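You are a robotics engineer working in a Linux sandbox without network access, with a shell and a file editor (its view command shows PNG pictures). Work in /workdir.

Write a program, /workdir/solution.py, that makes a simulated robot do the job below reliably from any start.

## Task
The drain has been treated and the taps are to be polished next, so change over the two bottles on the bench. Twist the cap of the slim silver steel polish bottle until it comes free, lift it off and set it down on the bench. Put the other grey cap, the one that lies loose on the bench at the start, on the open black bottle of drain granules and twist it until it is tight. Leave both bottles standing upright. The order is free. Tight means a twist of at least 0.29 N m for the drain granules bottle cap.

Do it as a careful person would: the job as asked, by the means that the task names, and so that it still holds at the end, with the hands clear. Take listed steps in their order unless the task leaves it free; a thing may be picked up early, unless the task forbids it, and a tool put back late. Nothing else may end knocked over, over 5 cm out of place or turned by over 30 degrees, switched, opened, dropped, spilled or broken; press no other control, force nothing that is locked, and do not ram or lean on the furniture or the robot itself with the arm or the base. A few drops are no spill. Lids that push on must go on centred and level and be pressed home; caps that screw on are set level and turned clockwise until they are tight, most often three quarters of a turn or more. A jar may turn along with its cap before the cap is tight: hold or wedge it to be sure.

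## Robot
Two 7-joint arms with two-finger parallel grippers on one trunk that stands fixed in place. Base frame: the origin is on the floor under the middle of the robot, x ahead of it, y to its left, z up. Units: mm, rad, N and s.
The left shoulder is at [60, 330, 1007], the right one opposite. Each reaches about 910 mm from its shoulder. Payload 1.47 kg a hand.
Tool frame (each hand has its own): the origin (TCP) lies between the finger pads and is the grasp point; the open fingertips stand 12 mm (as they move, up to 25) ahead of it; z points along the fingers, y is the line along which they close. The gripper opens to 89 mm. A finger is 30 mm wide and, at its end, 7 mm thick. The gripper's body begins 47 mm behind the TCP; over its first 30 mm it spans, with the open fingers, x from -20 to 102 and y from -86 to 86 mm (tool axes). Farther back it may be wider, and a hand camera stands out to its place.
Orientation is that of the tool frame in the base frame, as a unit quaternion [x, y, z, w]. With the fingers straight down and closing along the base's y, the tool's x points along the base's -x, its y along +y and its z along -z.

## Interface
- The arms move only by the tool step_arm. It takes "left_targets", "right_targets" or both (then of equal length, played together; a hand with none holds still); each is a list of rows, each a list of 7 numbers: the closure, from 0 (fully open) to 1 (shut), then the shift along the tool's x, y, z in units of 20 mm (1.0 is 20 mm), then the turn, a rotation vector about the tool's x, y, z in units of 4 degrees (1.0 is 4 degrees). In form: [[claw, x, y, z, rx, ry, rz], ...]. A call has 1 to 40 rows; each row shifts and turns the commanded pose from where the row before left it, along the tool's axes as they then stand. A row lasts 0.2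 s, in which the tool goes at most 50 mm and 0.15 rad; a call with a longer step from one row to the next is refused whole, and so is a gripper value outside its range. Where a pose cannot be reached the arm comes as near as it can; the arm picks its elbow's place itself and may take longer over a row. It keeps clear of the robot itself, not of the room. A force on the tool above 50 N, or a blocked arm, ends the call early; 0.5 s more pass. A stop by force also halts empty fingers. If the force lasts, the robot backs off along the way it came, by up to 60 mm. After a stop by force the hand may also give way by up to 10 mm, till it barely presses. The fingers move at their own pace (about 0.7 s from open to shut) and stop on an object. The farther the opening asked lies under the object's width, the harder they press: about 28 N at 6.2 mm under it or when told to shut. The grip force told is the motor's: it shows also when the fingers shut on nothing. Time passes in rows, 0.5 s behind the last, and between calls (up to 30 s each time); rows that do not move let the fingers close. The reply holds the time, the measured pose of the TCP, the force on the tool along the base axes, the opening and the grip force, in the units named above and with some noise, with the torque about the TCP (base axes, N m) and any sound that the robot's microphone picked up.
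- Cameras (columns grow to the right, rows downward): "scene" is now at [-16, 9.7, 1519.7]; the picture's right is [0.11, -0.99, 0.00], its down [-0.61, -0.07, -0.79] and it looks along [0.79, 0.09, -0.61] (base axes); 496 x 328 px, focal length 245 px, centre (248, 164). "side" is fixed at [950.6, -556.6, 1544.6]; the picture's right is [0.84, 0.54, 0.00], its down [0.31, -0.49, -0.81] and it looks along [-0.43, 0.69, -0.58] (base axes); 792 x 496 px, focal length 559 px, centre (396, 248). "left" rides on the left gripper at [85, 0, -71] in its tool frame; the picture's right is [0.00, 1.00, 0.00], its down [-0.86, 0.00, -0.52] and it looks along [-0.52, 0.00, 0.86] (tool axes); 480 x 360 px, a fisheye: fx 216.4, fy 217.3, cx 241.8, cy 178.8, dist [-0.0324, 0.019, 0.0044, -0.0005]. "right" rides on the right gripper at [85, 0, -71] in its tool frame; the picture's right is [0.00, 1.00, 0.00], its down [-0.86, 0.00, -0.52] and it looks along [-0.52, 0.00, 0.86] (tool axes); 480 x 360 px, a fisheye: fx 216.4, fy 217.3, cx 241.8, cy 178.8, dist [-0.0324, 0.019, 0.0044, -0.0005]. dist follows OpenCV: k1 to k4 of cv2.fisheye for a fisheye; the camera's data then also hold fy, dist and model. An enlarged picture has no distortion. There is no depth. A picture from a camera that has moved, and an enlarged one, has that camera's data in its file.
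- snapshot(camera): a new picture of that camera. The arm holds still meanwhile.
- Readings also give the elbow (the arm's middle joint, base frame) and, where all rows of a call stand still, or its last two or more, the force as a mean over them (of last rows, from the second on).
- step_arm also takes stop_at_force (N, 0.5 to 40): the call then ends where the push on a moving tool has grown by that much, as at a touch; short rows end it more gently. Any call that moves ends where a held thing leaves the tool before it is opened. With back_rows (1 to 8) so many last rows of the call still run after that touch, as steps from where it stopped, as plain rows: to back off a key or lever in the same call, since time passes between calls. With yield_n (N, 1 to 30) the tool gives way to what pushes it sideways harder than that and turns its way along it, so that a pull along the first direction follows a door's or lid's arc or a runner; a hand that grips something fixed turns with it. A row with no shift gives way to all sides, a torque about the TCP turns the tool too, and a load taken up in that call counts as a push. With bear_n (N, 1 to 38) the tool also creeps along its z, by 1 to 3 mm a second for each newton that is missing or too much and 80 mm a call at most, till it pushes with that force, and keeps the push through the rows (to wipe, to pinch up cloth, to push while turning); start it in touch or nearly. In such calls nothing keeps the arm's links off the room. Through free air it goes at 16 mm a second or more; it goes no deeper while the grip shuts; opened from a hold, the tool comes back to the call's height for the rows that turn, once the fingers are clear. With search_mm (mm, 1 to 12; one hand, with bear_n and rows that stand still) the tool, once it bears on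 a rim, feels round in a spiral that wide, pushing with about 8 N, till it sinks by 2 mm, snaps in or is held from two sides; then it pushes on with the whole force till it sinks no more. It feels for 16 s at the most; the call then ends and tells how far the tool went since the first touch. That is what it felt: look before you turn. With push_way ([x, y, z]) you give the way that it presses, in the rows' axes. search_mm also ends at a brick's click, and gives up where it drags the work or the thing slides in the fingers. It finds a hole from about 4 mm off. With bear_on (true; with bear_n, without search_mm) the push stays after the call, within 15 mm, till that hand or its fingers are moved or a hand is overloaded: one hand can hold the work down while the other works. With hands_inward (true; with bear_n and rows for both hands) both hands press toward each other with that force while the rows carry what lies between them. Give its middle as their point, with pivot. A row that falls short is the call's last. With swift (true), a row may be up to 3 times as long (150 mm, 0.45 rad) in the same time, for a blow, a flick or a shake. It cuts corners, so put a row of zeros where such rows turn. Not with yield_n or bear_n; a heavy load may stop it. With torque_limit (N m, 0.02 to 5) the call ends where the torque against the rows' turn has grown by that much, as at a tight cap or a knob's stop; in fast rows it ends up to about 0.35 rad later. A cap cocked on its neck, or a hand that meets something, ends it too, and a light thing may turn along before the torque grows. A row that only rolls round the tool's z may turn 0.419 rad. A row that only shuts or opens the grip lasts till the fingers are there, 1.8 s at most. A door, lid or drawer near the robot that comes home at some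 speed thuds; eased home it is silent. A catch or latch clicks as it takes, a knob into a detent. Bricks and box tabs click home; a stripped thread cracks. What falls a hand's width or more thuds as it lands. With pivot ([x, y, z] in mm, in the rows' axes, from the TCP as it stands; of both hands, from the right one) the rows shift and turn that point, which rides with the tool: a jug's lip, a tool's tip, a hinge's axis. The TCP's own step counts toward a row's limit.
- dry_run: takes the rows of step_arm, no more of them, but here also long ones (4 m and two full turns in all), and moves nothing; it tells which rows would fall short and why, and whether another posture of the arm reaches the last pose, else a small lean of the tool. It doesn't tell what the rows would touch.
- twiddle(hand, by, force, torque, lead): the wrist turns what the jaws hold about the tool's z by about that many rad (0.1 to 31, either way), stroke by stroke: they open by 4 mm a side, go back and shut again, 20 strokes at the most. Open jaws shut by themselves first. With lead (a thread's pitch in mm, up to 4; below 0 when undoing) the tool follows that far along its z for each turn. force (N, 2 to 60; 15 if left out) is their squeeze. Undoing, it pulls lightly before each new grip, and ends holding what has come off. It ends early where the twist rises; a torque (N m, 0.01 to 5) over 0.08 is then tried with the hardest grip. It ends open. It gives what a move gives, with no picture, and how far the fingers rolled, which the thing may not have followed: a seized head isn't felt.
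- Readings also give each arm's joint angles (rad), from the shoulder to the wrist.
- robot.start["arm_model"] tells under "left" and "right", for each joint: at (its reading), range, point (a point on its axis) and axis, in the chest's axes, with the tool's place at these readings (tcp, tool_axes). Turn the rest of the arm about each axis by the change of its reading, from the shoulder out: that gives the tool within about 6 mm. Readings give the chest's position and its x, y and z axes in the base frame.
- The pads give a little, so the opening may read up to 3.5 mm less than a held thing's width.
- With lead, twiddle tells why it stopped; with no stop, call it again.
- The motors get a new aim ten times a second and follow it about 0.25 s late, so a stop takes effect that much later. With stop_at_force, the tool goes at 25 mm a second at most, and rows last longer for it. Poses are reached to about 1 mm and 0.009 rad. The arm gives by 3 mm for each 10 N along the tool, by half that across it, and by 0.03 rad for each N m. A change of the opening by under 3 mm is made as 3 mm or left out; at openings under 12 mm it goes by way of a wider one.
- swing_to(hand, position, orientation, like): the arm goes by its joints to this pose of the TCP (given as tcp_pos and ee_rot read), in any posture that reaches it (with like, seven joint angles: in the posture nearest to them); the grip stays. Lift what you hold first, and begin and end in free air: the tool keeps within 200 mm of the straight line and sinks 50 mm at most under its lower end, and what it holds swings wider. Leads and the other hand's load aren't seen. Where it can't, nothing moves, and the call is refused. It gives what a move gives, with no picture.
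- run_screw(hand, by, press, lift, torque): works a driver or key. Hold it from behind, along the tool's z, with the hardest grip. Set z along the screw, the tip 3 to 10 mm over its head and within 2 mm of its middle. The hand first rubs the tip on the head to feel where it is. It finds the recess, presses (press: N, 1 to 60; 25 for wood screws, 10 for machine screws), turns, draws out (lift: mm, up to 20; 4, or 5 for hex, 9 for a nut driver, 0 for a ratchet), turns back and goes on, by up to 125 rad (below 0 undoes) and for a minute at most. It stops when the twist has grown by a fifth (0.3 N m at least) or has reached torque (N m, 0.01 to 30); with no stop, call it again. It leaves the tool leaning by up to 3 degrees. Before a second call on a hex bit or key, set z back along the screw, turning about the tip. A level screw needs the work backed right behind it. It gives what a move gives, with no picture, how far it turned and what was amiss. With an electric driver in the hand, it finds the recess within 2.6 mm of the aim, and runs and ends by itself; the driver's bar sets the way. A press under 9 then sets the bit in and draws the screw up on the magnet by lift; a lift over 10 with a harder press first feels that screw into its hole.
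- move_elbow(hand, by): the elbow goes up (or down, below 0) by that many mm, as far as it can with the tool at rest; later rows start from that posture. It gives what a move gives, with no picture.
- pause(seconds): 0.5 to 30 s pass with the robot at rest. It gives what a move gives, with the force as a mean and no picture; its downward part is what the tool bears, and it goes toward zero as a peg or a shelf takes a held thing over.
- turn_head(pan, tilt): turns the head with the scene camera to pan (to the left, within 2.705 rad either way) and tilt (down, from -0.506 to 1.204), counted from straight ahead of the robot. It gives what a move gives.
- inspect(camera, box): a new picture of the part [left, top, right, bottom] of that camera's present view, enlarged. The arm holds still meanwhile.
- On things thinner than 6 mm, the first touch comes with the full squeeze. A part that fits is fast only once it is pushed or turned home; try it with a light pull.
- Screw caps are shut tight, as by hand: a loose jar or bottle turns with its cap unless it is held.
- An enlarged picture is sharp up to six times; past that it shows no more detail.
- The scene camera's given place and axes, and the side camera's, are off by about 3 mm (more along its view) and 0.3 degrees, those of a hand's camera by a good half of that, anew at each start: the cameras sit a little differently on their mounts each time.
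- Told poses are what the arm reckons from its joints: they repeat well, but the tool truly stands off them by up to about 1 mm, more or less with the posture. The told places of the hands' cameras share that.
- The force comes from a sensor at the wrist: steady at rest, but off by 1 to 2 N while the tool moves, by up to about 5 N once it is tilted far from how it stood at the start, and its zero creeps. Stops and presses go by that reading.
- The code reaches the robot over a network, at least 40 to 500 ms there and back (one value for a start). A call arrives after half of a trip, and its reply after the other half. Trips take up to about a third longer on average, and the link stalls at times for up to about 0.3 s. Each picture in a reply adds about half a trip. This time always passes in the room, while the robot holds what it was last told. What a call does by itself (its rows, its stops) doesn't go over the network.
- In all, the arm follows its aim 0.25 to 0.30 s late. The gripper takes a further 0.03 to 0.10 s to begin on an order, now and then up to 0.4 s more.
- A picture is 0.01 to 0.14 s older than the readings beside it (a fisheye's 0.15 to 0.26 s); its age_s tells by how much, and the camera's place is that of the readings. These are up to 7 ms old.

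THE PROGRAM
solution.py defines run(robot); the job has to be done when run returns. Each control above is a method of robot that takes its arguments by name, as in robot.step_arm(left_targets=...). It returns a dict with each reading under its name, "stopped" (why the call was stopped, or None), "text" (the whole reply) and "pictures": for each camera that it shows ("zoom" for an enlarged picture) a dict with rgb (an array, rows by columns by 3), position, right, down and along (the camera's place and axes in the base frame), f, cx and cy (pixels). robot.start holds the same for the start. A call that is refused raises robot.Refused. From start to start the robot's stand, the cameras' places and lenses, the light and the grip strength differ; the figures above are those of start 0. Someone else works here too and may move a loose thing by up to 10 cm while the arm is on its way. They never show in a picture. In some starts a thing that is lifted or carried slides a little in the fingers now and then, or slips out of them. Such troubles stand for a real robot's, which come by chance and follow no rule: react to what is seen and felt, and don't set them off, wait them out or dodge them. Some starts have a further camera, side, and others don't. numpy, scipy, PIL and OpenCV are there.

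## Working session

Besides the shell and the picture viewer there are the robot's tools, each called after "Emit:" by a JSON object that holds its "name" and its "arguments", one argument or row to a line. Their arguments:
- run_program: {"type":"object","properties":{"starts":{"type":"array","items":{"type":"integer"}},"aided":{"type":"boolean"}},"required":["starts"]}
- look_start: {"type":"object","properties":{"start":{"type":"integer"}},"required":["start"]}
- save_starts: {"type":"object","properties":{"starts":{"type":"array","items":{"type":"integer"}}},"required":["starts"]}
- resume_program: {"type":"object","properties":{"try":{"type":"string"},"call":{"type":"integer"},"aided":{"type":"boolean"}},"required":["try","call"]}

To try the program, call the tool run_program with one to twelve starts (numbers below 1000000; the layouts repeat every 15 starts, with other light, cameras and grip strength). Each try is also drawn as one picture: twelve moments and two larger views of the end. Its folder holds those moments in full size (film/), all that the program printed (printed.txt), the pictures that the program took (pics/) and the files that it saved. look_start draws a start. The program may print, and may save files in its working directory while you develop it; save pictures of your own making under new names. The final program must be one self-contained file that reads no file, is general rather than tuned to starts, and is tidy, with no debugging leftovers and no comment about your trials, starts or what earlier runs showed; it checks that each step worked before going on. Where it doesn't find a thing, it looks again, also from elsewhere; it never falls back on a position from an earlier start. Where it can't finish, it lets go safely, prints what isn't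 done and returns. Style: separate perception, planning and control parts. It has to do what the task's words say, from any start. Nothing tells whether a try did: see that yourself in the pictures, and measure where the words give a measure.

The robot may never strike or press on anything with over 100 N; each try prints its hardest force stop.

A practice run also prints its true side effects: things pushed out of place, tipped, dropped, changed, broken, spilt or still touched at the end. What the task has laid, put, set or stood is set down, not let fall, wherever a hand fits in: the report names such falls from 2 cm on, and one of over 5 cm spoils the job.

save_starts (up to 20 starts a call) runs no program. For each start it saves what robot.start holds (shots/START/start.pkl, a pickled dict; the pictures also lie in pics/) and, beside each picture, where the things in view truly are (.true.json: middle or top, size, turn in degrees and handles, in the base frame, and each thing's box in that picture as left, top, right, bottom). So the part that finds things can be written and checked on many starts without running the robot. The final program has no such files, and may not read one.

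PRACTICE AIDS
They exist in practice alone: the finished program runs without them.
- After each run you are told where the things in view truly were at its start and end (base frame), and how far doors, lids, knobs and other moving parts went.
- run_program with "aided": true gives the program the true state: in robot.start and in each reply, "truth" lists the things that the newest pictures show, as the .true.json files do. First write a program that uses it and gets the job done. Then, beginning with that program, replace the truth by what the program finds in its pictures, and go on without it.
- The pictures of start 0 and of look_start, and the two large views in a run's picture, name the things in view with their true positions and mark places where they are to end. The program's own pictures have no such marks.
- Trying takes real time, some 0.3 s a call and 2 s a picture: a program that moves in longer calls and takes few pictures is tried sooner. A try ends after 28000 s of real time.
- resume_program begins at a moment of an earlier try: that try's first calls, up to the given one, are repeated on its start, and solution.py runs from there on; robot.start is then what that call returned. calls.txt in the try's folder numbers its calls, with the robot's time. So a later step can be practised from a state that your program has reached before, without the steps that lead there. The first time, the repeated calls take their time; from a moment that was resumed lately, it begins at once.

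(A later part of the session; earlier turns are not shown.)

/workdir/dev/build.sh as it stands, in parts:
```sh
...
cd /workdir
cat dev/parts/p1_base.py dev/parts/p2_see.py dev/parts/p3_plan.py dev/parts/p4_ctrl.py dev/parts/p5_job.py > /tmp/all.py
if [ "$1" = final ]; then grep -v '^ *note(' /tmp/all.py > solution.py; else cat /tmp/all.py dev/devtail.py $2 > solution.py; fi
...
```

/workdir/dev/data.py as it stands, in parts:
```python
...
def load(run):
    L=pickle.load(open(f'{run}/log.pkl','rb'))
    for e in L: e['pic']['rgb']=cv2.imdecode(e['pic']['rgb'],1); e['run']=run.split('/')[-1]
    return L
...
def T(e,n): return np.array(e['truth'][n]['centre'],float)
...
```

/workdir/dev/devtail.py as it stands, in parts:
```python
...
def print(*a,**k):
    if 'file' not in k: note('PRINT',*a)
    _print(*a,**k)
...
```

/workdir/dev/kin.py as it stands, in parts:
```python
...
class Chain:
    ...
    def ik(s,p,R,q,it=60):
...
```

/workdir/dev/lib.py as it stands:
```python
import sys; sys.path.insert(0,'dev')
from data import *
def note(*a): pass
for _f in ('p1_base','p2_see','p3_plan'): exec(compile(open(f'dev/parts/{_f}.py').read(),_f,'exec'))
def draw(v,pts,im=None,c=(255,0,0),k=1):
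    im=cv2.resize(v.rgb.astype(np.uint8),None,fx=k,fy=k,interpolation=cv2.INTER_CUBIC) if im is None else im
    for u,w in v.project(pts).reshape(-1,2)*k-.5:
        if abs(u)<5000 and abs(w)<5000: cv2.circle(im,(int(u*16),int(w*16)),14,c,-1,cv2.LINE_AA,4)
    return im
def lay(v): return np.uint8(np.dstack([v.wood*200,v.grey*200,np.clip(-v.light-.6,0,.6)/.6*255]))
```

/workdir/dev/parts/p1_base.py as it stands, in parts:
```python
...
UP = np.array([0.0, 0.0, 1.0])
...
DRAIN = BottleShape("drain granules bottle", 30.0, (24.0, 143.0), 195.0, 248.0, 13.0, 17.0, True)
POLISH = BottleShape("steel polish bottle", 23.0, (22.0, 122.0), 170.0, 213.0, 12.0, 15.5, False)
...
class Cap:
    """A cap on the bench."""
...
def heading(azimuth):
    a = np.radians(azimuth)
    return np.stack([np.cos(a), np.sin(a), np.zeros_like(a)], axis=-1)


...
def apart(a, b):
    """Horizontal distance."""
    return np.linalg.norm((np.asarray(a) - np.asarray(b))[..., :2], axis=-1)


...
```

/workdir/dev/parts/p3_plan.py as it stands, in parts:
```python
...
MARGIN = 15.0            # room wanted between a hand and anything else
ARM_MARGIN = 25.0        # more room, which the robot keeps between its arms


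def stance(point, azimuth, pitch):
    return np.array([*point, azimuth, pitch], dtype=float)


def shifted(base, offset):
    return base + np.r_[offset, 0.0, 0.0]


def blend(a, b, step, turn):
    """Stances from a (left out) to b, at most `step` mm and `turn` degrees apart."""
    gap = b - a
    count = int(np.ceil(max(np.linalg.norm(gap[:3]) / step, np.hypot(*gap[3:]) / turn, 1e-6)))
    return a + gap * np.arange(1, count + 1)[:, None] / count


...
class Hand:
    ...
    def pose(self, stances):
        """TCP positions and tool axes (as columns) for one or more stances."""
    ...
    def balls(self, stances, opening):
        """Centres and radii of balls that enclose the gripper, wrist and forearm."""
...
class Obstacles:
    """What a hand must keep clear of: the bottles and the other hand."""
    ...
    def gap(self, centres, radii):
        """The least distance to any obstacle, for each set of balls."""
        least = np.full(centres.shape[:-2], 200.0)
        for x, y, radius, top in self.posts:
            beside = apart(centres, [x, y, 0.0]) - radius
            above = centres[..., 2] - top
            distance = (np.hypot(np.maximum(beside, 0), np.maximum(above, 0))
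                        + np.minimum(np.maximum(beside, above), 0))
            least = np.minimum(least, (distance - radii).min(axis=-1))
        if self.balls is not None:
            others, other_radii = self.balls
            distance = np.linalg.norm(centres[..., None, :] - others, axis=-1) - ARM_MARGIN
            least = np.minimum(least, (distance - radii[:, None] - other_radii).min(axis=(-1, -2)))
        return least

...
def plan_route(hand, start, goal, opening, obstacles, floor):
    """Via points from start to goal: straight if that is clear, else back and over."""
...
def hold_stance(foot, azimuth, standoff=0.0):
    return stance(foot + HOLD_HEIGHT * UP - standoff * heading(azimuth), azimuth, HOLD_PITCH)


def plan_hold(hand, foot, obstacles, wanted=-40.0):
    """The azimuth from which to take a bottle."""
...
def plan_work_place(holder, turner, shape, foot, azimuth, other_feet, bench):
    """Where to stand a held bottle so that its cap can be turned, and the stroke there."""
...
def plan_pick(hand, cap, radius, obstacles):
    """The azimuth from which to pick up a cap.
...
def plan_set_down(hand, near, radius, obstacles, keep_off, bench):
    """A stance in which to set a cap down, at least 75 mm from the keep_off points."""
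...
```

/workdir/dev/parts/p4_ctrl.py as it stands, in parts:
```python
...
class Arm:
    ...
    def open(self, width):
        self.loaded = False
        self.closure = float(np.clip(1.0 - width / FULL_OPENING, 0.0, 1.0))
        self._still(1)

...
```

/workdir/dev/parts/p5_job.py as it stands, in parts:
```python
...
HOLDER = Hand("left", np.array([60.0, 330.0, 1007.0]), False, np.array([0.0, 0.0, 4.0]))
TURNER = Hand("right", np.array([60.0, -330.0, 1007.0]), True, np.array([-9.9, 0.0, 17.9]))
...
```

```bash
cd /workdir; python - <<'EOF'
import re
p='dev/parts/p3_plan.py'; s=open(p).read()
s=s.replace("""ARM_MARGIN = 25.0        # more room, which the robot keeps between its arms
""","")
s=s.replace("""            distance = np.linalg.norm(centres[..., None, :] - others, axis=-1) - ARM_MARGIN
            least = np.minimum(least, (distance - radii[:, None] - other_radii).min(axis=(-1, -2)))
""","""            # The robot itself keeps the thick parts of its arms a little farther apart.
            needed = np.add.outer(radii, other_radii) + np.minimum.outer(radii, other_radii) / 2
            distance = np.linalg.norm(centres[..., None, :] - others, axis=-1)
            least = np.minimum(least, (distance - needed).min(axis=(-1, -2)))
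""")
open(p,'w').write(s)
EOF
cat > dev/simik.py <<'EOF'
exec(open('dev/lib.py').read())
exec(open('dev/parts/p5_job.py').read().split('ATTEMPTS')[0])
import math
np.set_printoptions(precision=2,suppress=True,linewidth=200)
S=pickle.load(open('shots/2/start.pkl','rb'))
from kin import Chain
class Fast(Chain):
    def __init__(s,*a):
        super().__init__(*a)
        s.K=np.array([[[0,-a[2],a[1]],[a[2],0,-a[0]],[-a[1],a[0],0]] for a in s.ax]); s.K2=s.K@s.K
    def fk(s,q):
        d=(q-s.at)[:,None,None]; Q=np.eye(3)+np.sin(d)*s.K+(1-np.cos(d))*s.K2
        M=np.zeros((7,4,4)); M[:,:3,:3]=Q; M[:,:3,3]=s.pt-np.einsum('nij,nj->ni',Q,s.pt); M[:,3,3]=1
        for i in range(1,7): M[i]=M[i-1]@M[i]
        R=M[:,:3,:3]; t=M[:,:3,3]
        return R[6]@s.tcp+t[6],R[6]@s.R,np.einsum('nij,nj->ni',R,s.pt)+t,np.einsum('nij,nj->ni',R,s.ax)
    def step(s,p,R,q,it=30):
        for k in range(it):
            pp,RR,P,A=s.fk(q); E=R@RR.T
            e=np.array([*(p-pp),100*(E[2,1]-E[1,2]),100*(E[0,2]-E[2,0]),100*(E[1,0]-E[0,1])]); n=math.sqrt(e@e)
            if n<0.7: break
            d=pp-P; J=np.array([A[:,1]*d[:,2]-A[:,2]*d[:,1],A[:,2]*d[:,0]-A[:,0]*d[:,2],A[:,0]*d[:,1]-A[:,1]*d[:,0],*(200*A.T)])
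            dq=J.T@np.linalg.solve(J@J.T+100*np.eye(6),e); dq*=min(1,0.15/np.abs(dq).max())
            q=np.clip(q+dq,s.rng[:,0],s.rng[:,1])
        return q,n
CH={H.name:Fast(S['arm_model'][H.name],np.array(S['chest position'])) for H in(HOLDER,TURNER)}
def elbow(H,q):
    P_=CH[H.name].fk(q); return P_[2][3]+P_[3][3]*((H.shoulder-P_[2][3])@P_[3][3])
class FakeBench:
    def __init__(s,X): s.X=X; s.height=860.
    def inside(s,p): p=np.asarray(p); return np.minimum(p[...,0]-(s.X-170),p[...,1]+750)
    def free(s,p): p=np.asarray(p); return np.minimum(s.inside(p),s.X+115-p[...,0])
class Sim:
    def __init__(s,H,st,q):
        s.H=H; s.c=CH[H.name]; s.st=st; s.q,e=s.c.ik(*H.pose(st),np.array(q,float),200); assert e<1,e; s.worst=0; s.lim=9; s.tr=[]
    def move(s,*vias,tag=''):
        for b in vias:
            ps,Rs=s.H.pose(blend(s.st,b,15,3))
            for p,R in zip(ps,Rs):
                s.q,e=s.c.step(p,R,s.q); s.worst=max(s.worst,e); s.lim=min(s.lim,(s.q-s.c.rng[:,0]).min(),(s.c.rng[:,1]-s.q).min())
            s.st=b
        s.tr.append((tag,s.st.round(),s.q.copy(),elbow(s.H,s.q).round(),round(s.worst,1),round(s.lim,2)))
EOF
cat > dev/t14.py <<'EOF'
exec(open('dev/simik.py').read())
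def scenario(X,rng=None):
    feet={DRAIN:np.array([X,-20,860.]),POLISH:np.array([X,200,860.])}; K=np.array([X-20,-170,869.]); b=FakeBench(X)
    if rng is not None:
        w=rng.integers(3); d=rng.uniform(30,100)*heading(rng.uniform(0,360))
        if w==0: K=K+d
        else: sh=[DRAIN,POLISH][w-1]; feet[sh]=feet[sh]+d
    out={}
    for sh,ot in((DRAIN,POLISH),(POLISH,DRAIN)):
        az=plan_hold(HOLDER,feet[sh],Obstacles({ot:feet[ot]}))
        pl,(lo,hi)=plan_work_place(HOLDER,TURNER,sh,feet[sh],az,{ot:feet[ot]},b)
        O=Obstacles({sh:pl,ot:feet[ot]},HOLDER.balls(hold_stance(pl,az),2*sh.radius)); rim=pl+sh.top*UP
        N=lambda a,h:stance(rim+h*UP,a,35)
        strokes=[('m',N(a,-4)) for a in [hi,lo]*7]
        if sh is DRAIN:
            a=plan_pick(TURNER,Cap(K),17,O); look=stance(K+55*UP-45*heading(a),a,35)
            out['drain']=O,[('g',N(lo,40)),('g',N(hi,40)),('g',look),('m',stance(K+40*UP,a,35)),('m',stance(K,a,35)),('m',stance(K+25*UP,a,35)),('g',N(hi,40))]+strokes+[('m',N(lo,40))]
        else:
            g=plan_set_down(TURNER,rim,17,O,np.array([*feet.values(),pl]),b)
            out['polish']=O,[('g',N(hi,40)),('g',N(lo,40))]+strokes[1:]+[('m',N(hi,-4)),('m',N(hi,40)),('g',shifted(g,25*UP)),('m',g),('m',shifted(g,56*UP)),('g',stance(g[:3]+55*UP-45*heading(g[3]),g[3],35))]
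        out['info',sh.name]=(feet[sh],az,pl,lo,hi)
    return out
def play(ready,q,O,seq):
    s=Sim(TURNER,ready,q)
    for k,st in seq+[('g',ready)]:
        s.move(*(plan_route(TURNER,s.st,st,50,O,860) if k=='g' else [st]),tag=k)
    return s
if __name__=='__main__':
  for X in(690,740,790):
    sc=scenario(X); print(X,[v for k,v in sc.items() if k[0]=='info'])
    for name in('drain','polish'):
        s=play(stance([600,-400,1100],25,45),[-1.9,.83,2,2.13,-.64,.68,-.14],*sc[name])
        for i,t in enumerate(s.tr):
            if i<9 or i>len(s.tr)-8: print(name,*t)
EOF
time python dev/t14.py
```

```text
690 [(array([690., -20., 860.]), np.float64(-40.0), array([690., -20., 860.]), np.float64(-2.0), np.float64(54.0)), (array([690., 200., 860.]), np.float64(-40.0), array([690., 200., 860.]), np.float64(14.0), np.float64(70.0))]
drain g [ 690.  -20. 1148.   -2.   35.] [-1.83 -0.32  2.25  1.6  -0.45  0.54  0.89] [ 132. -220. 1274.] 0.7 0.81
drain g [ 690.  -20. 1148.   54.   35.] [-2.64 -0.23  2.97  1.56  0.9   0.68 -1.12] [ 168. -281. 1280.] 0.7 0.09
drain g [ 626. -181.  924.   15.   35.] [-2.81 -0.17  3.05  2.48 -0.04 -0.47  0.04] [ 157. -301. 1287.] 15.8 0.0
drain m [ 670. -170.  909.   15.   35.] [-2.82 -0.32  3.05  2.31 -0.06 -0.45  0.07] [ 196. -289. 1269.] 15.8 0.0
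drain m [ 670. -170.  869.   15.   35.] [-2.82 -0.43  3.05  2.31 -0.06 -0.56  0.07] [ 223. -280. 1251.] 15.8 0.0
drain m [ 670. -170.  894.   15.   35.] [-2.82 -0.36  3.05  2.31 -0.06 -0.49  0.07] [ 206. -286. 1263.] 15.8 0.0
drain g [ 690.  -20. 1148.   54.   35.] [-2.71 -0.23  3.05  1.57  0.87  0.67 -1.1 ] [ 169. -285. 1280.] 15.8 0.0
drain m [ 690.  -20. 1104.   54.   35.] [-2.7  -0.24  3.05  1.65  0.97  0.6  -1.23] [ 172. -282. 1279.] 15.8 0.0
drain m [ 690.  -20. 1104.   -2.   35.] [-1.65 -0.45  2.01  1.71 -0.25  0.39  0.81] [ 120. -187. 1261.] 15.8 0.0
drain m [ 690.  -20. 1104.   -2.   35.] [-1.65 -0.45  2.01  1.71 -0.25  0.39  0.81] [ 120. -187. 1261.] 15.8 0.0
drain m [ 690.  -20. 1104.   54.   35.] [-2.7  -0.24  3.05  1.65  0.97  0.6  -1.23] [ 172. -282. 1279.] 15.8 0.0
drain m [ 690.  -20. 1104.   -2.   35.] [-1.65 -0.45  2.01  1.71 -0.25  0.39  0.81] [ 120. -187. 1261.] 15.8 0.0
drain m [ 690.  -20. 1104.   54.   35.] [-2.7  -0.24  3.05  1.65  0.97  0.6  -1.23] [ 172. -282. 1279.] 15.8 0.0
drain m [ 690.  -20. 1104.   -2.   35.] [-1.65 -0.45  2.01  1.71 -0.25  0.39  0.81] [ 120. -187. 1261.] 15.8 0.0
drain m [ 690.  -20. 1148.   -2.   35.] [-1.67 -0.41  2.03  1.62 -0.24  0.5   0.75] [ 120. -197. 1267.] 15.8 0.0
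drain g [ 600. -400. 1100.   25.   45.] [-1.81  1.02  1.98  2.08 -0.87  0.83 -0.05] [  50. -574. 1178.] 15.8 0.0
polish g [ 690.  200. 1113.   70.   35.] [ 0.12  1.05  1.21  0.84 -0.58  0.78 -0.46] [ 315. -248. 1137.] 0.7 0.89
polish g [ 690.  200. 1113.   14.   35.] [ 0.58  0.78  0.43  0.89 -1.06  0.84  0.99] [ 248. -179. 1182.] 0.7 0.89
polish m [ 690.  200. 1069.   14.   35.] [ 0.57  0.77  0.4   1.02 -1.11  0.75  1.1 ] [ 250. -185. 1184.] 0.7 0.89
polish m [ 690.  200. 1069.   70.   35.] [ 0.04  1.09  1.23  1.   -0.64  0.66 -0.43] [ 325. -269. 1128.] 0.7 0.89
polish m [ 690.  200. 1069.   14.   35.] [ 0.58  0.76  0.38  1.02 -1.1   0.74  1.1 ] [ 249. -184. 1185.] 0.7 0.89
polish m [ 690.  200. 1069.   70.   35.] [ 0.04  1.08  1.22  1.   -0.62  0.66 -0.44] [ 325. -269. 1129.] 0.7 0.89
polish m [ 690.  200. 1069.   14.   35.] [ 0.59  0.76  0.36  1.02 -1.08  0.73  1.09] [ 248. -183. 1185.] 0.7 0.89
polish m [ 690.  200. 1069.   70.   35.] [ 0.05  1.08  1.21  1.   -0.61  0.65 -0.45] [ 324. -268. 1130.] 0.7 0.89
polish m [ 690.  200. 1069.   14.   35.] [ 0.6   0.76  0.33  1.02 -1.06  0.73  1.09] [ 246. -182. 1186.] 0.7 0.89
polish m [ 690.  200. 1069.   70.   35.] [ 0.05  1.05  1.17  1.01 -0.55  0.64 -0.47] [ 322. -267. 1134.] 0.7 0.89
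polish m [ 690.  200. 1113.   70.   35.] [ 0.13  1.03  1.17  0.85 -0.53  0.76 -0.48] [ 314. -249. 1140.] 0.7 0.89
polish g [645. 125. 894.  53.  35.] [ 0.09  0.74  0.54  1.78 -0.58 -0.19  0.04] [ 288. -282. 1192.] 0.7 0.89
polish m [645. 125. 869.  53.  35.] [ 0.14  0.78  0.49  1.78 -0.57 -0.25  0.03] [ 294. -273. 1182.] 0.7 0.89
polish m [645. 125. 925.  53.  35.] [ 0.03  0.7   0.63  1.78 -0.59 -0.13  0.05] [ 280. -292. 1204.] 0.7 0.89
polish g [618.  89. 924.  53.  35.] [-0.09  0.6   0.67  1.97 -0.61 -0.21  0.06] [ 262. -315. 1226.] 0.7 0.89
polish g [ 600. -400. 1100.   25.   45.] [-1.88  0.91  1.97  2.1  -0.71  0.74 -0.14] [  40. -552. 1204.] 0.7 0.89
740 [(array([740., -20., 860.]), np.float64(-40.0), array([740., -20., 860.]), np.float64(-2.0), np.float64(54.0)), (array([740., 200., 860.]), np.float64(-40.0), array([720., 180., 860.]), np.float64(10.0), np.float64(66.0))]
drain g [ 740.  -20. 1148.   -2.   35.] [-1.84 -0.64  2.03  1.4   0.18  0.54  0.47] [ 157. -157. 1229.] 0.6 1.02
drain g [ 740.  -20. 1148.   54.   35.] [-2.66 -0.42  2.91  1.31  0.92  0.78 -1.1 ] [ 212. -264. 1254.] 0.6 0.14
drain g [ 676. -181.  924.   14.   35.] [-2.81 -0.29  3.02  2.3  -0.1  -0.41  0.11] [ 189. -292. 1273.] 42.0 0.0
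drain m [ 720. -170.  909.   14.   35.] [-2.84 -0.44  3.04  2.12 -0.12 -0.38  0.13] [ 225. -284. 1250.] 42.0 0.0
drain m [ 720. -170.  869.   14.   35.] [-2.83 -0.54  3.03  2.11 -0.1  -0.47  0.12] [ 247. -275. 1232.] 42.0 0.0
drain m [ 720. -170.  894.   14.   35.] [-2.83 -0.47  3.04  2.12 -0.11 -0.42  0.13] [ 233. -280. 1244.] 42.0 0.0
drain g [ 740.  -20. 1148.   54.   35.] [-2.76 -0.41  3.05  1.32  0.85  0.75 -1.07] [ 215. -273. 1255.] 59.4 0.0
drain m [ 740.  -20. 1104.   54.   35.] [-2.75 -0.42  3.05  1.42  0.94  0.67 -1.18] [ 215. -271. 1254.] 59.4 0.0
drain m [ 740.  -20. 1104.   -2.   35.] [-1.81 -0.66  2.03  1.51  0.2   0.43  0.49] [ 153. -148. 1223.] 59.4 0.0
drain m [ 740.  -20. 1104.   -2.   35.] [-1.81 -0.66  2.03  1.51  0.2   0.43  0.49] [ 153. -148. 1223.] 59.4 0.0
drain m [ 740.  -20. 1104.   54.   35.] [-2.75 -0.42  3.05  1.42  0.94  0.67 -1.18] [ 215. -271. 1254.] 59.4 0.0
drain m [ 740.  -20. 1104.   -2.   35.] [-1.81 -0.66  2.03  1.51  0.2   0.43  0.49] [ 153. -148. 1223.] 59.4 0.0
drain m [ 740.  -20. 1104.   54.   35.] [-2.75 -0.42  3.05  1.42  0.94  0.67 -1.18] [ 215. -271. 1254.] 59.4 0.0
drain m [ 740.  -20. 1104.   -2.   35.] [-1.81 -0.66  2.03  1.51  0.2   0.43  0.49] [ 153. -148. 1223.] 59.4 0.0
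drain m [ 740.  -20. 1148.   -2.   35.] [-1.84 -0.64  2.02  1.4   0.18  0.54  0.47] [ 156. -156. 1229.] 59.4 0.0
drain g [ 600. -400. 1100.   25.   45.] [-1.89  0.89  1.97  2.1  -0.69  0.73 -0.15] [  39. -549. 1208.] 59.4 0.0
polish g [ 720.  180. 1113.   66.   35.] [ 0.16  1.08  1.2   0.73 -0.62  0.8  -0.44] [ 317. -240. 1127.] 0.7 0.78
polish g [ 720.  180. 1113.   10.   35.] [ 0.59  0.89  0.46  0.71 -1.09  0.92  0.96] [ 261. -168. 1155.] 0.7 0.76
polish m [ 720.  180. 1069.   10.   35.] [ 0.55  0.85  0.43  0.89 -1.14  0.82  1.08] [ 263. -180. 1165.] 0.7 0.76
polish m [ 720.  180. 1069.   66.   35.] [ 0.06  1.11  1.22  0.91 -0.67  0.68 -0.41] [ 327. -264. 1120.] 0.7 0.76
polish m [ 720.  180. 1069.   10.   35.] [ 0.56  0.84  0.41  0.89 -1.12  0.81  1.08] [ 262. -180. 1166.] 0.7 0.76
polish m [ 720.  180. 1069.   66.   35.] [ 0.06  1.11  1.21  0.91 -0.66  0.68 -0.41] [ 327. -264. 1121.] 0.7 0.76
polish m [ 720.  180. 1069.   10.   35.] [ 0.56  0.84  0.39  0.89 -1.11  0.81  1.08] [ 261. -179. 1166.] 0.7 0.76
polish m [ 720.  180. 1069.   66.   35.] [ 0.06  1.1   1.2   0.91 -0.65  0.67 -0.42] [ 326. -263. 1122.] 0.7 0.76
polish m [ 720.  180. 1069.   10.   35.] [ 0.57  0.84  0.38  0.89 -1.09  0.8   1.08] [ 260. -178. 1167.] 0.7 0.76
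polish m [ 720.  180. 1069.   66.   35.] [ 0.07  1.09  1.16  0.92 -0.6   0.66 -0.43] [ 325. -262. 1125.] 0.7 0.76
polish m [ 720.  180. 1113.   66.   35.] [ 0.16  1.07  1.16  0.73 -0.58  0.8  -0.45] [ 316. -239. 1129.] 0.7 0.76
polish g [690.  90. 894.  34.  35.] [ 0.7   0.7  -0.29  1.68 -0.8  -0.28  0.87] [ 244. -196. 1199.] 0.7 0.76
polish m [690.  90. 869.  34.  35.] [ 0.76  0.76 -0.38  1.68 -0.74 -0.34  0.87] [ 245. -180. 1185.] 0.7 0.76
polish m [690.  90. 925.  34.  35.] [ 0.59  0.63 -0.14  1.67 -0.87 -0.19  0.87] [ 243. -218. 1214.] 0.7 0.76
polish g [653.  65. 924.  34.  35.] [ 0.82  0.53 -0.42  1.89 -0.81 -0.32  0.88] [ 206. -206. 1235.] 0.7 0.76
polish g [ 600. -400. 1100.   25.   45.] [-1.84  0.97  1.98  2.09 -0.8   0.79 -0.08] [  45. -564. 1190.] 0.7 0.76
790 [(array([790., -20., 860.]), np.float64(-40.0), array([790., -20., 860.]), np.float64(-6.0), np.float64(50.0)), (array([790., 200., 860.]), np.float64(-40.0), array([730., 160., 860.]), np.float64(10.0), np.float64(66.0))]
drain g [ 790.  -20. 1148.   -6.   35.] [ 0.13  0.72  0.76  0.97 -1.28  1.01  1.08] [ 276. -265. 1201.] 0.7 1.02
drain g [ 790.  -20. 1148.   50.   35.] [-0.34  1.01  1.4   1.04 -0.79  0.77 -0.25] [ 315. -366. 1156.] 0.7 1.02
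drain g [ 726. -180.  924.   13.   35.] [-0.58  0.57  0.8   1.84 -2.05  0.18  1.69] [ 238. -401. 1235.] 0.7 1.0
drain m [ 770. -170.  909.   13.   35.] [-0.47  0.72  0.74  1.67 -1.96  0.21  1.54] [ 274. -399. 1202.] 0.7 1.0
drain m [ 770. -170.  869.   13.   35.] [-0.47  0.81  0.76  1.65 -2.15  0.25  1.67] [ 288. -406. 1182.] 0.7 0.91
drain m [ 770. -170.  894.   13.   35.] [-0.47  0.75  0.74  1.66 -2.04  0.22  1.6 ] [ 279. -401. 1195.] 0.7 0.91
drain g [ 790.  -20. 1148.   50.   35.] [-0.34  1.    1.39  1.04 -0.78  0.77 -0.26] [ 315. -364. 1157.] 0.7 0.91
drain m [ 790.  -20. 1104.   50.   35.] [-0.4   1.03  1.37  1.18 -0.81  0.66 -0.23] [ 317. -382. 1148.] 0.7 0.91
drain m [ 790.  -20. 1104.   -6.   35.] [ 0.12  0.69  0.67  1.12 -1.28  0.91  1.18] [ 273. -272. 1207.] 0.7 0.91
drain m [ 790.  -20. 1104.   -6.   35.] [ 0.17  0.67  0.57  1.12 -1.21  0.87  1.17] [ 268. -266. 1210.] 0.7 0.91
drain m [ 790.  -20. 1104.   50.   35.] [-0.39  0.99  1.3   1.19 -0.72  0.63 -0.27] [ 313. -379. 1157.] 0.7 0.91
drain m [ 790.  -20. 1104.   -6.   35.] [ 0.18  0.66  0.55  1.12 -1.19  0.86  1.17] [ 267. -264. 1211.] 0.7 0.91
drain m [ 790.  -20. 1104.   50.   35.] [-0.39  0.98  1.29  1.19 -0.7   0.62 -0.28] [ 312. -379. 1158.] 0.7 0.91
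drain m [ 790.  -20. 1104.   -6.   35.] [ 0.19  0.66  0.52  1.12 -1.17  0.85  1.16] [ 266. -263. 1211.] 0.7 0.91
drain m [ 790.  -20. 1148.   -6.   35.] [ 0.22  0.67  0.55  0.99 -1.12  0.94  1.05] [ 267. -255. 1208.] 0.7 0.91
drain g [ 600. -400. 1100.   25.   45.] [-0.65 -0.22  0.33  2.09  0.83  0.81 -1.19] [  58. -307. 1304.] 0.7 0.91
polish g [ 730.  160. 1113.   66.   35.] [ 0.11  1.09  1.23  0.75 -0.62  0.82 -0.47] [ 321. -252. 1128.] 0.7 0.8
polish g [ 730.  160. 1113.   10.   35.] [ 0.52  0.84  0.48  0.8  -1.09  0.88  0.97] [ 264. -185. 1168.] 0.7 0.8
polish m [ 730.  160. 1069.   10.   35.] [ 0.49  0.81  0.45  0.95 -1.14  0.78  1.08] [ 266. -194. 1174.] 0.7 0.8
polish m [ 730.  160. 1069.   66.   35.] [ 0.02  1.12  1.25  0.93 -0.67  0.7  -0.44] [ 330. -276. 1120.] 0.7 0.8
polish m [ 730.  160. 1069.   10.   35.] [ 0.5   0.81  0.43  0.96 -1.13  0.78  1.08] [ 265. -193. 1175.] 0.7 0.8
polish m [ 730.  160. 1069.   66.   35.] [ 0.02  1.11  1.24  0.93 -0.66  0.69 -0.44] [ 330. -276. 1121.] 0.7 0.8
polish m [ 730.  160. 1069.   10.   35.] [ 0.51  0.81  0.41  0.96 -1.11  0.77  1.08] [ 264. -193. 1175.] 0.7 0.8
polish m [ 730.  160. 1069.   66.   35.] [ 0.02  1.11  1.23  0.93 -0.64  0.69 -0.45] [ 329. -275. 1122.] 0.7 0.8
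polish m [ 730.  160. 1069.   10.   35.] [ 0.52  0.8   0.39  0.96 -1.1   0.76  1.08] [ 263. -192. 1176.] 0.7 0.8
polish m [ 730.  160. 1069.   66.   35.] [ 0.03  1.09  1.19  0.93 -0.59  0.68 -0.46] [ 327. -274. 1125.] 0.7 0.8
polish m [ 730.  160. 1113.   66.   35.] [ 0.11  1.07  1.19  0.75 -0.57  0.81 -0.48] [ 319. -251. 1130.] 0.7 0.8
polish g [730.  55. 894.  30.  35.] [ 0.56  0.74 -0.2   1.59 -0.85 -0.22  0.88] [ 265. -214. 1190.] 0.7 0.8
polish m [730.  55. 869.  30.  35.] [ 0.63  0.8  -0.3   1.59 -0.8  -0.29  0.9 ] [ 267. -198. 1176.] 0.7 0.8
polish m [730.  55. 925.  30.  35.] [ 0.45  0.67 -0.04  1.6  -0.9  -0.13  0.85] [ 262. -236. 1204.] 0.7 0.8
polish g [691.  33. 924.  30.  35.] [ 0.68  0.56 -0.34  1.81 -0.87 -0.28  0.92] [ 226. -220. 1228.] 0.7 0.8
polish g [ 600. -400. 1100.   25.   45.] [-1.86  0.93  1.97  2.1  -0.75  0.76 -0.12] [  42. -557. 1198.] 0.7 0.8
real	0m3.065s
user	0m3.133s
sys	0m0.128s
```

```bash
cd /workdir; cat > dev/t15.py <<'EOF'
__name__='x'; exec(open('dev/t14.py').read())
import sys
rng=np.random.default_rng(1); scs=[scenario(X) for X in(690,740,790)]
while len(scs)<12:
    try: scs.append(scenario([690,740,790][len(scs)%3],rng))
    except Trouble as t: print(t)
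c=CH['right']
def postures(st):
    p,R=TURNER.pose(st); rng=np.random.default_rng(0); sols=[]
    for i in range(120):
        q,err=c.ik(p,R,np.array([-1,.8,1,1.8,-.5,.6,0])+rng.normal(0,.7,7),100)
        if err<1 and q[1]>0 and abs(q[4])<1.8 and np.abs(q).max()<2.7 and elbow(TURNER,q)[1]<-300 and all(np.abs(q-s).max()>.35 for s in sols): sols.append(q)
    return sorted(sols,key=lambda q:q[1])
sts=[stance([600,-400,1100],25,45),stance([680,-400,1100],25,35),stance([700,-330,1130],40,35),stance([620,-330,1130],45,35),stance([640,-450,1100],50,45),stance([700,-420,1050],10,35)]
for st in sts[int(sys.argv[1])::2]:
    for q in postures(st):
        res=[]
        for sc in scs:
            for name in('drain','polish'):
                O,seq=sc[name]; s=play(st,q,O,seq[:12]+seq[-7:] if name=='polish' else seq[:11]+seq[-1:]); res.append((s.worst,s.lim,min(t[2][1] for t in s.tr[:-1])))
        res=np.array(res); print(st,q,elbow(TURNER,q).round(),'fail',(res[:,0]>2).sum(),'near lim',(res[:,1]<.2).sum(),'j2<.15',(res[:,2]<.15).sum(),'minlim',res[:,1].min().round(2),flush=True)
EOF
(python dev/t15.py 0 > /tmp/a0 &  python dev/t15.py 1 > /tmp/a1; wait); cat /tmp/a0 /tmp/a1
```

```text
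[ 600. -400. 1100.   25.   45.] [-2.62  0.29  2.44  2.12  0.45  0.64 -0.94] [  37. -383. 1299.] fail 13 near lim 24 j2<.15 24 minlim 0.0
[ 600. -400. 1100.   25.   45.] [-2.11  0.58  2.04  2.14 -0.16  0.59 -0.52] [  28. -474. 1265.] fail 12 near lim 12 j2<.15 12 minlim 0.0
[ 600. -400. 1100.   25.   45.] [-1.95  0.78  1.98  2.12 -0.52  0.67 -0.26] [  33. -526. 1230.] fail 12 near lim 12 j2<.15 12 minlim 0.0
[ 600. -400. 1100.   25.   45.] [-1.77  1.09  2.    2.07 -0.95  0.88 -0.  ] [  56. -584. 1162.] fail 1 near lim 1 j2<.15 1 minlim 0.0
[ 600. -400. 1100.   25.   45.] [-1.56  1.46  2.14  2.04 -1.31  1.24  0.16] [ 108. -617. 1068.] fail 0 near lim 0 j2<.15 0 minlim 0.41
[ 600. -400. 1100.   25.   45.] [-1.31  1.77  2.37  2.03 -1.58  1.6   0.19] [ 172. -605.  986.] fail 0 near lim 1 j2<.15 0 minlim 0.18
[ 700. -330. 1130.   40.   35.] [-0.09  0.1  -0.11  1.73  1.    0.88 -1.4 ] [ 141. -343. 1293.] fail 2 near lim 2 j2<.15 1 minlim 0.0
[ 700. -330. 1130.   40.   35.] [-0.48  0.1   0.31  1.74  0.95  0.85 -1.38] [ 138. -353. 1293.] fail 4 near lim 5 j2<.15 3 minlim 0.0
[ 700. -330. 1130.   40.   35.] [-0.85  0.13  0.7   1.74  0.89  0.81 -1.35] [ 136. -365. 1293.] fail 4 near lim 8 j2<.15 8 minlim 0.0
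[ 700. -330. 1130.   40.   35.] [ 0.45  0.13 -0.7   1.73  1.08  0.93 -1.43] [ 145. -327. 1292.] fail 1 near lim 1 j2<.15 1 minlim 0.0
[ 700. -330. 1130.   40.   35.] [-1.32  0.25  1.27  1.77  0.68  0.71 -1.24] [ 131. -404. 1287.] fail 4 near lim 8 j2<.15 8 minlim 0.0
[ 700. -330. 1130.   40.   35.] [-1.45  0.48  1.52  1.8   0.3   0.6  -1.01] [ 129. -459. 1266.] fail 4 near lim 7 j2<.15 7 minlim 0.0
[ 700. -330. 1130.   40.   35.] [-1.43  0.84  1.69  1.79 -0.39  0.62 -0.56] [ 143. -535. 1206.] fail 3 near lim 3 j2<.15 3 minlim 0.0
[ 700. -330. 1130.   40.   35.] [-1.34  1.17  1.85  1.74 -0.9   0.82 -0.27] [ 170. -575. 1135.] fail 0 near lim 0 j2<.15 0 minlim 0.37
[ 700. -330. 1130.   40.   35.] [-1.15  1.57  2.15  1.7  -1.38  1.19 -0.1 ] [ 221. -579. 1036.] fail 0 near lim 0 j2<.15 0 minlim 0.36
[ 640. -450. 1100.   50.   45.] [-0.63  0.19  0.17  1.59  0.77  1.26 -1.54] [ 150. -384. 1285.] fail 4 near lim 7 j2<.15 7 minlim 0.0
[ 640. -450. 1100.   50.   45.] [-0.15  0.2  -0.37  1.58  0.88  1.32 -1.59] [ 161. -365. 1285.] fail 3 near lim 3 j2<.15 1 minlim 0.0
[ 640. -450. 1100.   50.   45.] [-1.01  0.22  0.61  1.6   0.68  1.2  -1.49] [ 141. -403. 1284.] fail 4 near lim 5 j2<.15 5 minlim 0.0
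[ 640. -450. 1100.   50.   45.] [-1.36  0.31  1.06  1.61  0.51  1.13 -1.4 ] [ 129. -433. 1278.] fail 2 near lim 5 j2<.15 8 minlim 0.0
[ 640. -450. 1100.   50.   45.] [ 0.38  0.33 -1.05  1.56  1.08  1.46 -1.67] [ 187. -329. 1276.] fail 0 near lim 0 j2<.15 1 minlim 0.5
[ 640. -450. 1100.   50.   45.] [-1.57  0.59  1.47  1.63  0.12  1.05 -1.16] [ 112. -498. 1247.] fail 8 near lim 8 j2<.15 8 minlim 0.0
[ 640. -450. 1100.   50.   45.] [-1.57  0.87  1.67  1.63 -0.27  1.07 -0.92] [ 112. -551. 1199.] fail 4 near lim 4 j2<.15 4 minlim 0.0
[ 640. -450. 1100.   50.   45.] [-1.47  1.24  1.91  1.59 -0.76  1.25 -0.64] [ 137. -595. 1118.] fail 3 near lim 3 j2<.15 0 minlim 0.0
[ 640. -450. 1100.   50.   45.] [-1.26  1.6   2.26  1.55 -1.21  1.57 -0.46] [ 189. -597. 1032.] fail 0 near lim 0 j2<.15 0 minlim 0.36
[ 680. -400. 1100.   25.   35.] [-0.44  0.    0.2   1.94  1.04  0.64 -1.37] [ 112. -343. 1300.] fail 5 near lim 8 j2<.15 7 minlim 0.0
[ 680. -400. 1100.   25.   35.] [ 0.01  0.   -0.25  1.94  1.04  0.64 -1.37] [ 112. -343. 1300.] fail 5 near lim 5 j2<.15 1 minlim 0.0
[ 680. -400. 1100.   25.   35.] [-0.87  0.    0.63  1.94  1.04  0.64 -1.37] [ 112. -343. 1300.] fail 4 near lim 5 j2<.15 5 minlim 0.0
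[ 680. -400. 1100.   25.   35.] [ 0.51  0.01 -0.76  1.94  1.04  0.64 -1.37] [ 112. -342. 1300.] fail 1 near lim 1 j2<.15 0 minlim 0.0
[ 680. -400. 1100.   25.   35.] [-1.41  0.01  1.18  1.94  1.03  0.63 -1.37] [ 111. -345. 1300.] fail 2 near lim 2 j2<.15 8 minlim 0.0
[ 680. -400. 1100.   25.   35.] [ 0.9   0.01 -1.15  1.94  1.05  0.65 -1.38] [ 113. -340. 1300.] fail 0 near lim 0 j2<.15 1 minlim 0.59
[ 680. -400. 1100.   25.   35.] [-1.75  0.35  1.67  2.    0.48  0.41 -1.03] [  94. -434. 1284.] fail 8 near lim 9 j2<.15 12 minlim 0.0
[ 680. -400. 1100.   25.   35.] [ 0.11  0.53 -0.84  1.33 -1.79 -1.15  1.71] [ 242. -350. 1241.] fail 24 near lim 24 j2<.15 0 minlim 0.0
[ 680. -400. 1100.   25.   35.] [-1.71  0.54  1.68  2.02  0.04  0.36 -0.72] [  91. -482. 1261.] fail 8 near lim 8 j2<.15 8 minlim 0.0
[ 680. -400. 1100.   25.   35.] [-1.67  0.75  1.7   2.   -0.45  0.4  -0.37] [  93. -529. 1226.] fail 5 near lim 5 j2<.15 5 minlim 0.0
[ 680. -400. 1100.   25.   35.] [-1.58  1.1   1.8   1.94 -1.03  0.63 -0.02] [ 109. -585. 1152.] fail 0 near lim 0 j2<.15 0 minlim 0.56
[ 680. -400. 1100.   25.   35.] [-1.45  1.45  1.99  1.91 -1.4   0.96  0.11] [ 143. -610. 1063.] fail 0 near lim 0 j2<.15 0 minlim 0.43
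[ 680. -400. 1100.   25.   35.] [-1.19  1.85  2.31  1.91 -1.76  1.4   0.11] [ 204. -586.  960.] fail 0 near lim 14 j2<.15 0 minlim 0.16
[ 620. -330. 1130.   45.   35.] [-2.16  0.32  2.06  2.    0.67  0.78 -1.32] [  61. -413. 1293.] fail 12 near lim 12 j2<.15 24 minlim 0.0
[ 620. -330. 1130.   45.   35.] [-1.9   0.58  1.93  2.03  0.26  0.66 -1.04] [  59. -483. 1263.] fail 8 near lim 12 j2<.15 12 minlim 0.0
[ 620. -330. 1130.   45.   35.] [-1.69  0.98  1.92  2.02 -0.46  0.7  -0.55] [  81. -568. 1184.] fail 5 near lim 5 j2<.15 5 minlim 0.0
[ 620. -330. 1130.   45.   35.] [-1.55  1.27  1.99  1.98 -0.86  0.88 -0.3 ] [ 113. -602. 1115.] fail 0 near lim 0 j2<.15 0 minlim 0.46
[ 620. -330. 1130.   45.   35.] [-1.36  1.6   2.18  1.94 -1.22  1.19 -0.13] [ 164. -608. 1029.] fail 0 near lim 0 j2<.15 0 minlim 0.41
[ 700. -420. 1050.   10.   35.] [-0.35  0.08  0.22  2.01  1.11  0.27 -1.29] [ 134. -345. 1295.] fail 5 near lim 8 j2<.15 7 minlim 0.0
[ 700. -420. 1050.   10.   35.] [ 0.04  0.08 -0.18  2.    1.16  0.29 -1.32] [ 136. -337. 1295.] fail 4 near lim 4 j2<.15 1 minlim 0.0
[ 700. -420. 1050.   10.   35.] [ 0.47  0.1  -0.63  2.    1.22  0.33 -1.35] [ 138. -325. 1294.] fail 0 near lim 1 j2<.15 1 minlim 0.08
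[ 700. -420. 1050.   10.   35.] [-0.88  0.11  0.77  2.02  1.02  0.22 -1.24] [ 132. -359. 1294.] fail 4 near lim 4 j2<.15 4 minlim 0.0
[ 700. -420. 1050.   10.   35.] [-1.26  0.17  1.18  2.05  0.85  0.16 -1.12] [ 128. -382. 1292.] fail 5 near lim 6 j2<.15 6 minlim 0.0
[ 700. -420. 1050.   10.   35.] [-1.5   0.35  1.41  2.11  0.16  0.06 -0.59] [ 120. -434. 1279.] fail 8 near lim 8 j2<.15 8 minlim 0.0
[ 700. -420. 1050.   10.   35.] [-1.53  0.44  1.42  2.11 -0.28  0.07 -0.24] [ 117. -460. 1269.] fail 5 near lim 5 j2<.15 5 minlim 0.0
[ 700. -420. 1050.   10.   35.] [ 0.29  0.48 -0.94  1.6  -1.72 -0.85  1.7 ] [ 228. -324. 1252.] fail 24 near lim 24 j2<.15 0 minlim 0.0
[ 700. -420. 1050.   10.   35.] [-1.55  0.55  1.43  2.07 -0.7   0.12  0.08] [ 116. -487. 1254.] fail 4 near lim 4 j2<.15 4 minlim 0.0
[ 700. -420. 1050.   10.   35.] [-1.56  0.84  1.56  1.99 -1.26  0.36  0.43] [ 115. -549. 1201.] fail 0 near lim 0 j2<.15 0 minlim 0.56
[ 700. -420. 1050.   10.   35.] [-1.51  1.24  1.77  1.97 -1.6   0.72  0.51] [ 127. -600. 1113.] fail 0 near lim 0 j2<.15 0 minlim 0.46
```

```bash
cd /workdir; cat > dev/t16.py <<'EOF'
__name__='x'; exec(open('dev/t14.py').read())
import sys
rng=np.random.default_rng(2); scs=[scenario(X) for X in(690,740,790)]
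while len(scs)<24:
    try: scs.append(scenario([690,740,790][len(scs)%3],rng))
    except Trouble as t: print(t)
def postures(H,st,q0,ok):
    c=CH[H.name]; p,R=H.pose(st); rng=np.random.default_rng(0); sols=[]
    for i in range(200):
        q,err=c.ik(p,R,np.array(q0)+rng.normal(0,.7,7),100)
        if err<1 and ok(q) and all(np.abs(q-s).max()>.3 for s in sols): sols.append(q)
    return sorted(sols,key=lambda q:q[1])
if sys.argv[1]=='L':
  for st in [stance([480,340,1200],-40,20),stance([580,380,1100],-40,20)]:
    for q in postures(HOLDER,st,[-1.5,.8,1.5,2.2,0,0,2.2],lambda q:q[1]>0 and np.abs(q).max()<2.75)+postures(HOLDER,st,[1.5,1.2,-1.8,2.2,1,.6,2.2],lambda q:q[1]>0 and np.abs(q).max()<2.75):
        res=[];el=[]
        for sc in scs[:15]:
            feet={sh:sc['info',sh.name][0] for sh in(DRAIN,POLISH)}; O=Obstacles(feet)
            for sh in feet:
                f,az,pl,_,_=sc['info',sh.name]; s=Sim(HOLDER,st,q)
                s.move(*plan_route(HOLDER,s.st,hold_stance(f,az,115),86,O,860)); s.move(hold_stance(f,az)); s.move(hold_stance(pl,az)); el.append(s.tr[-1][3]); s.move(hold_stance(f,az),hold_stance(f,az,115)); s.move(*plan_route(HOLDER,s.st,st,86,O,860))
                res.append((s.worst,s.lim,min(t[2][1] for t in s.tr[:-1])))
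        res=np.array(res); print(st,q,elbow(HOLDER,q).round(),'fail',(res[:,0]>2).sum(),'near lim',(res[:,1]<.2).sum(),'j2<.15',(res[:,2]<.15).sum(),'minlim',res[:,1].min().round(2),np.min(el,0),np.max(el,0),flush=True)
else:
  for st in [stance([600,-390,1120],30,35),stance([620,-380,1120],30,40)]:
    for q in postures(TURNER,st,[-1.6,1.3,2,2,-1.2,1,0],lambda q:1.7>q[1]>1 and q[0]<0 and q[2]>0 and q[5]>0 and np.abs(q).max()<2.75):
        res=[];el=[]
        for sc in scs:
            for name in('drain','polish'):
                O,seq=sc[name]; s=play(st,q,O,seq); res.append((s.worst,s.lim,min(t[2][1] for t in s.tr[:-1]))); el+=[t[3] for t in s.tr]
        res=np.array(res); print(st,q,elbow(TURNER,q).round(),'fail',(res[:,0]>2).sum(),'near lim',(res[:,1]<.2).sum(),'j2<.15',(res[:,2]<.15).sum(),'minlim',res[:,1].min().round(2),np.min(el,0),np.max(el,0),flush=True)
EOF
(python dev/t16.py L > /tmp/a0 &  python dev/t16.py R > /tmp/a1; wait); cat /tmp/a0 /tmp/a1
```

```text
[ 480.  340. 1200.  -40.   20.] [-2.59  0.93  2.49  2.48  0.53  0.58  1.99] [-101.  468. 1216.] fail 0 near lim 0 j2<.15 0 minlim 0.4 [ 205.  282. 1123.] [ 334.  558. 1169.]
[ 480.  340. 1200.  -40.   20.] [ 1.3   1.06 -2.48  2.38  1.8   2.1   1.5 ] [ 153.  112. 1187.] fail 0 near lim 0 j2<.15 0 minlim 0.28 [ 65.  33. 959.] [ 206.   93. 1122.]
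[ 480.  340. 1200.  -40.   20.] [-2.4   1.07  2.38  2.5   0.15  0.51  2.26] [ -92.  518. 1181.] fail 0 near lim 0 j2<.15 0 minlim 0.34 [ 200.  266. 1131.] [ 330.  553. 1205.]
[ 480.  340. 1200.  -40.   20.] [-1.7   1.19  2.36  1.95  2.42 -0.84 -0.11] [  63.  591. 1150.] fail 2 near lim 6 j2<.15 4 minlim 0.0 [ 159.  131. 1131.] [ 329.  524. 1273.]
[ 480.  340. 1200.  -40.   20.] [-2.27  1.2   2.29  2.5  -0.19  0.51  2.52] [ -76.  555. 1147.] fail 0 near lim 3 j2<.15 0 minlim 0.0 [ 200.  259. 1135.] [ 328.  548. 1221.]
[ 480.  340. 1200.  -40.   20.] [-1.43  1.43  2.53  2.02  2.01 -1.11  0.2 ] [ 131.  607. 1089.] fail 0 near lim 0 j2<.15 0 minlim 0.38 [ 241.  303. 1014.] [ 346.  566. 1105.]
[ 480.  340. 1200.  -40.   20.] [ 0.83  1.44 -2.45  2.44  2.31  2.59  1.78] [ 277.  142. 1084.] fail 0 near lim 15 j2<.15 0 minlim 0.0 [ 81.  50. 885.] [212.  81. 984.]
[ 480.  340. 1200.  -40.   20.] [-1.1   1.63  2.73  2.05  1.72 -1.44  0.34] [ 213.  583. 1038.] fail 0 near lim 15 j2<.15 0 minlim 0.0 [270. 306. 924.] [ 357.  524. 1028.]
[ 480.  340. 1200.  -40.   20.] [ 1.12  0.43 -2.04  2.06 -1.57 -1.66 -1.89] [ 146.  260. 1283.] fail 0 near lim 30 j2<.15 0 minlim 0.0 [ 176.   91. 1098.] [ 309.  244. 1196.]
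[ 480.  340. 1200.  -40.   20.] [ 1.94  0.74 -2.71  2.38  1.51  1.57  1.46] [  22.  170. 1255.] fail 0 near lim 0 j2<.15 12 minlim 0.31 [  74.   50. 1077.] [ 273.  442. 1263.]
[ 480.  340. 1200.  -40.   20.] [ 1.49  0.94 -2.52  2.38  1.7   1.92  1.47] [ 107.  122. 1215.] fail 0 near lim 0 j2<.15 0 minlim 0.42 [ 63.  33. 993.] [ 207.  125. 1174.]
[ 480.  340. 1200.  -40.   20.] [ 1.04  1.26 -2.45  2.41  2.02  2.38  1.6 ] [ 224.  117. 1135.] fail 0 near lim 4 j2<.15 0 minlim 0.05 [ 72.  40. 916.] [ 208.   73. 1048.]
[ 480.  340. 1200.  -40.   20.] [ 0.8   1.47 -2.45  2.45  2.37  2.62  1.82] [ 285.  148. 1076.] fail 0 near lim 26 j2<.15 0 minlim 0.0 [ 81.  52. 885.] [213.  83. 973.]
[ 580.  380. 1100.  -40.   20.] [ 1.45  0.47 -2.1   2.26  1.68  1.45  1.19] [ 118.  227. 1280.] fail 0 near lim 0 j2<.15 0 minlim 0.42 [  76.   38. 1053.] [ 218.  193. 1244.]
[ 580.  380. 1100.  -40.   20.] [-2.23  0.59  2.04  2.31  0.96  0.54  1.41] [  10.  472. 1264.] fail 0 near lim 2 j2<.15 4 minlim 0.0 [ 162.  129. 1078.] [ 328.  531. 1247.]
[ 580.  380. 1100.  -40.   20.] [-2.04  0.9   1.94  2.37  0.36  0.33  1.82] [   4.  547. 1203.] fail 0 near lim 1 j2<.15 0 minlim 0.16 [ 202.  290. 1127.] [ 333.  555. 1196.]
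[ 580.  380. 1100.  -40.   20.] [-1.99  1.03  1.89  2.38  0.    0.31  2.09] [   7.  573. 1171.] fail 1 near lim 1 j2<.15 1 minlim 0.0 [ 200.  229. 1132.] [ 330.  551. 1223.]
[ 580.  380. 1100.  -40.   20.] [-1.94  1.16  1.85  2.37 -0.34  0.33  2.34] [  12.  593. 1138.] fail 1 near lim 1 j2<.15 1 minlim 0.0 [ 201.  229. 1136.] [ 328.  546. 1223.]
[ 580.  380. 1100.  -40.   20.] [-1.9   1.29  1.84  2.35 -0.65  0.4   2.56] [  19.  610. 1101.] fail 1 near lim 6 j2<.15 1 minlim 0.0 [ 204.  229. 1139.] [ 327.  539. 1224.]
[ 580.  380. 1100.  -40.   20.] [-1.35  1.58  2.25  1.88  1.91 -1.   -0.09] [ 164.  607. 1037.] fail 0 near lim 0 j2<.15 0 minlim 0.32 [ 241.  309. 1017.] [ 352.  566. 1121.]
[ 580.  380. 1100.  -40.   20.] [ 0.76  1.59 -2.08  2.36  2.65  2.41  1.73] [ 304.  161. 1028.] fail 0 near lim 30 j2<.15 0 minlim 0.0 [ 78.  50. 899.] [212.  80. 964.]
[ 580.  380. 1100.  -40.   20.] [ 2.16  0.23 -2.65  2.26  1.5   1.14  1.19] [  69.  299. 1303.] fail 9 near lim 11 j2<.15 26 minlim 0.0 [ 114.   74. 1132.] [ 330.  387. 1279.]
[ 580.  380. 1100.  -40.   20.] [ 1.79  0.3  -2.34  2.25  1.57  1.25  1.18] [  86.  272. 1298.] fail 4 near lim 4 j2<.15 19 minlim 0.0 [  94.   50. 1099.] [ 330.  434. 1267.]
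[ 580.  380. 1100.  -40.   20.] [ 1.28  0.64 -2.03  2.26  1.79  1.62  1.22] [ 150.  193. 1255.] fail 0 near lim 0 j2<.15 0 minlim 0.44 [  69.   34. 1023.] [ 213.  152. 1208.]
[ 580.  380. 1100.  -40.   20.] [ 1.06  1.   -2.01  2.29  2.02  1.96  1.31] [ 216.  150. 1185.] fail 0 near lim 0 j2<.15 0 minlim 0.3 [ 63.  34. 960.] [ 206.   95. 1126.]
[ 580.  380. 1100.  -40.   20.] [ 0.86  1.39 -2.05  2.33  2.38  2.29  1.54] [ 280.  145. 1084.] fail 0 near lim 1 j2<.15 0 minlim 0.0 [ 68.  38. 899.] [ 207.   72. 1024.]
[ 580.  380. 1100.  -40.   20.] [ 0.75  1.62 -2.08  2.36  2.7   2.42  1.76] [ 307.  164. 1019.] fail 0 near lim 30 j2<.15 0 minlim 0.0 [ 80.  53. 891.] [213.  82. 954.]
[ 600. -390. 1120.   30.   35.] [-1.83  1.14  1.99  2.15 -0.87  0.69 -0.14] [  40. -591. 1149.] fail 9 near lim 13 j2<.15 9 minlim 0.0 [  15. -598. 1036.] [ 354. -123. 1304.]
[ 600. -390. 1120.   30.   35.] [-1.53  1.65  2.19  2.1  -1.38  1.19  0.09] [ 114. -623. 1015.] fail 0 near lim 0 j2<.15 0 minlim 0.37 [  57. -624.  973.] [ 355. -169. 1231.]
[ 620. -380. 1120.   30.   40.] [-1.73  1.06  1.96  2.03 -0.84  0.78 -0.13] [  70. -580. 1169.] fail 9 near lim 9 j2<.15 8 minlim 0.0 [  43. -585. 1035.] [ 354. -139. 1305.]
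[ 620. -380. 1120.   30.   40.] [-1.45  1.54  2.18  1.98 -1.35  1.24  0.09] [ 139. -614. 1045.] fail 0 near lim 0 j2<.15 0 minlim 0.4 [  89. -615.  980.] [ 355. -169. 1234.]
```

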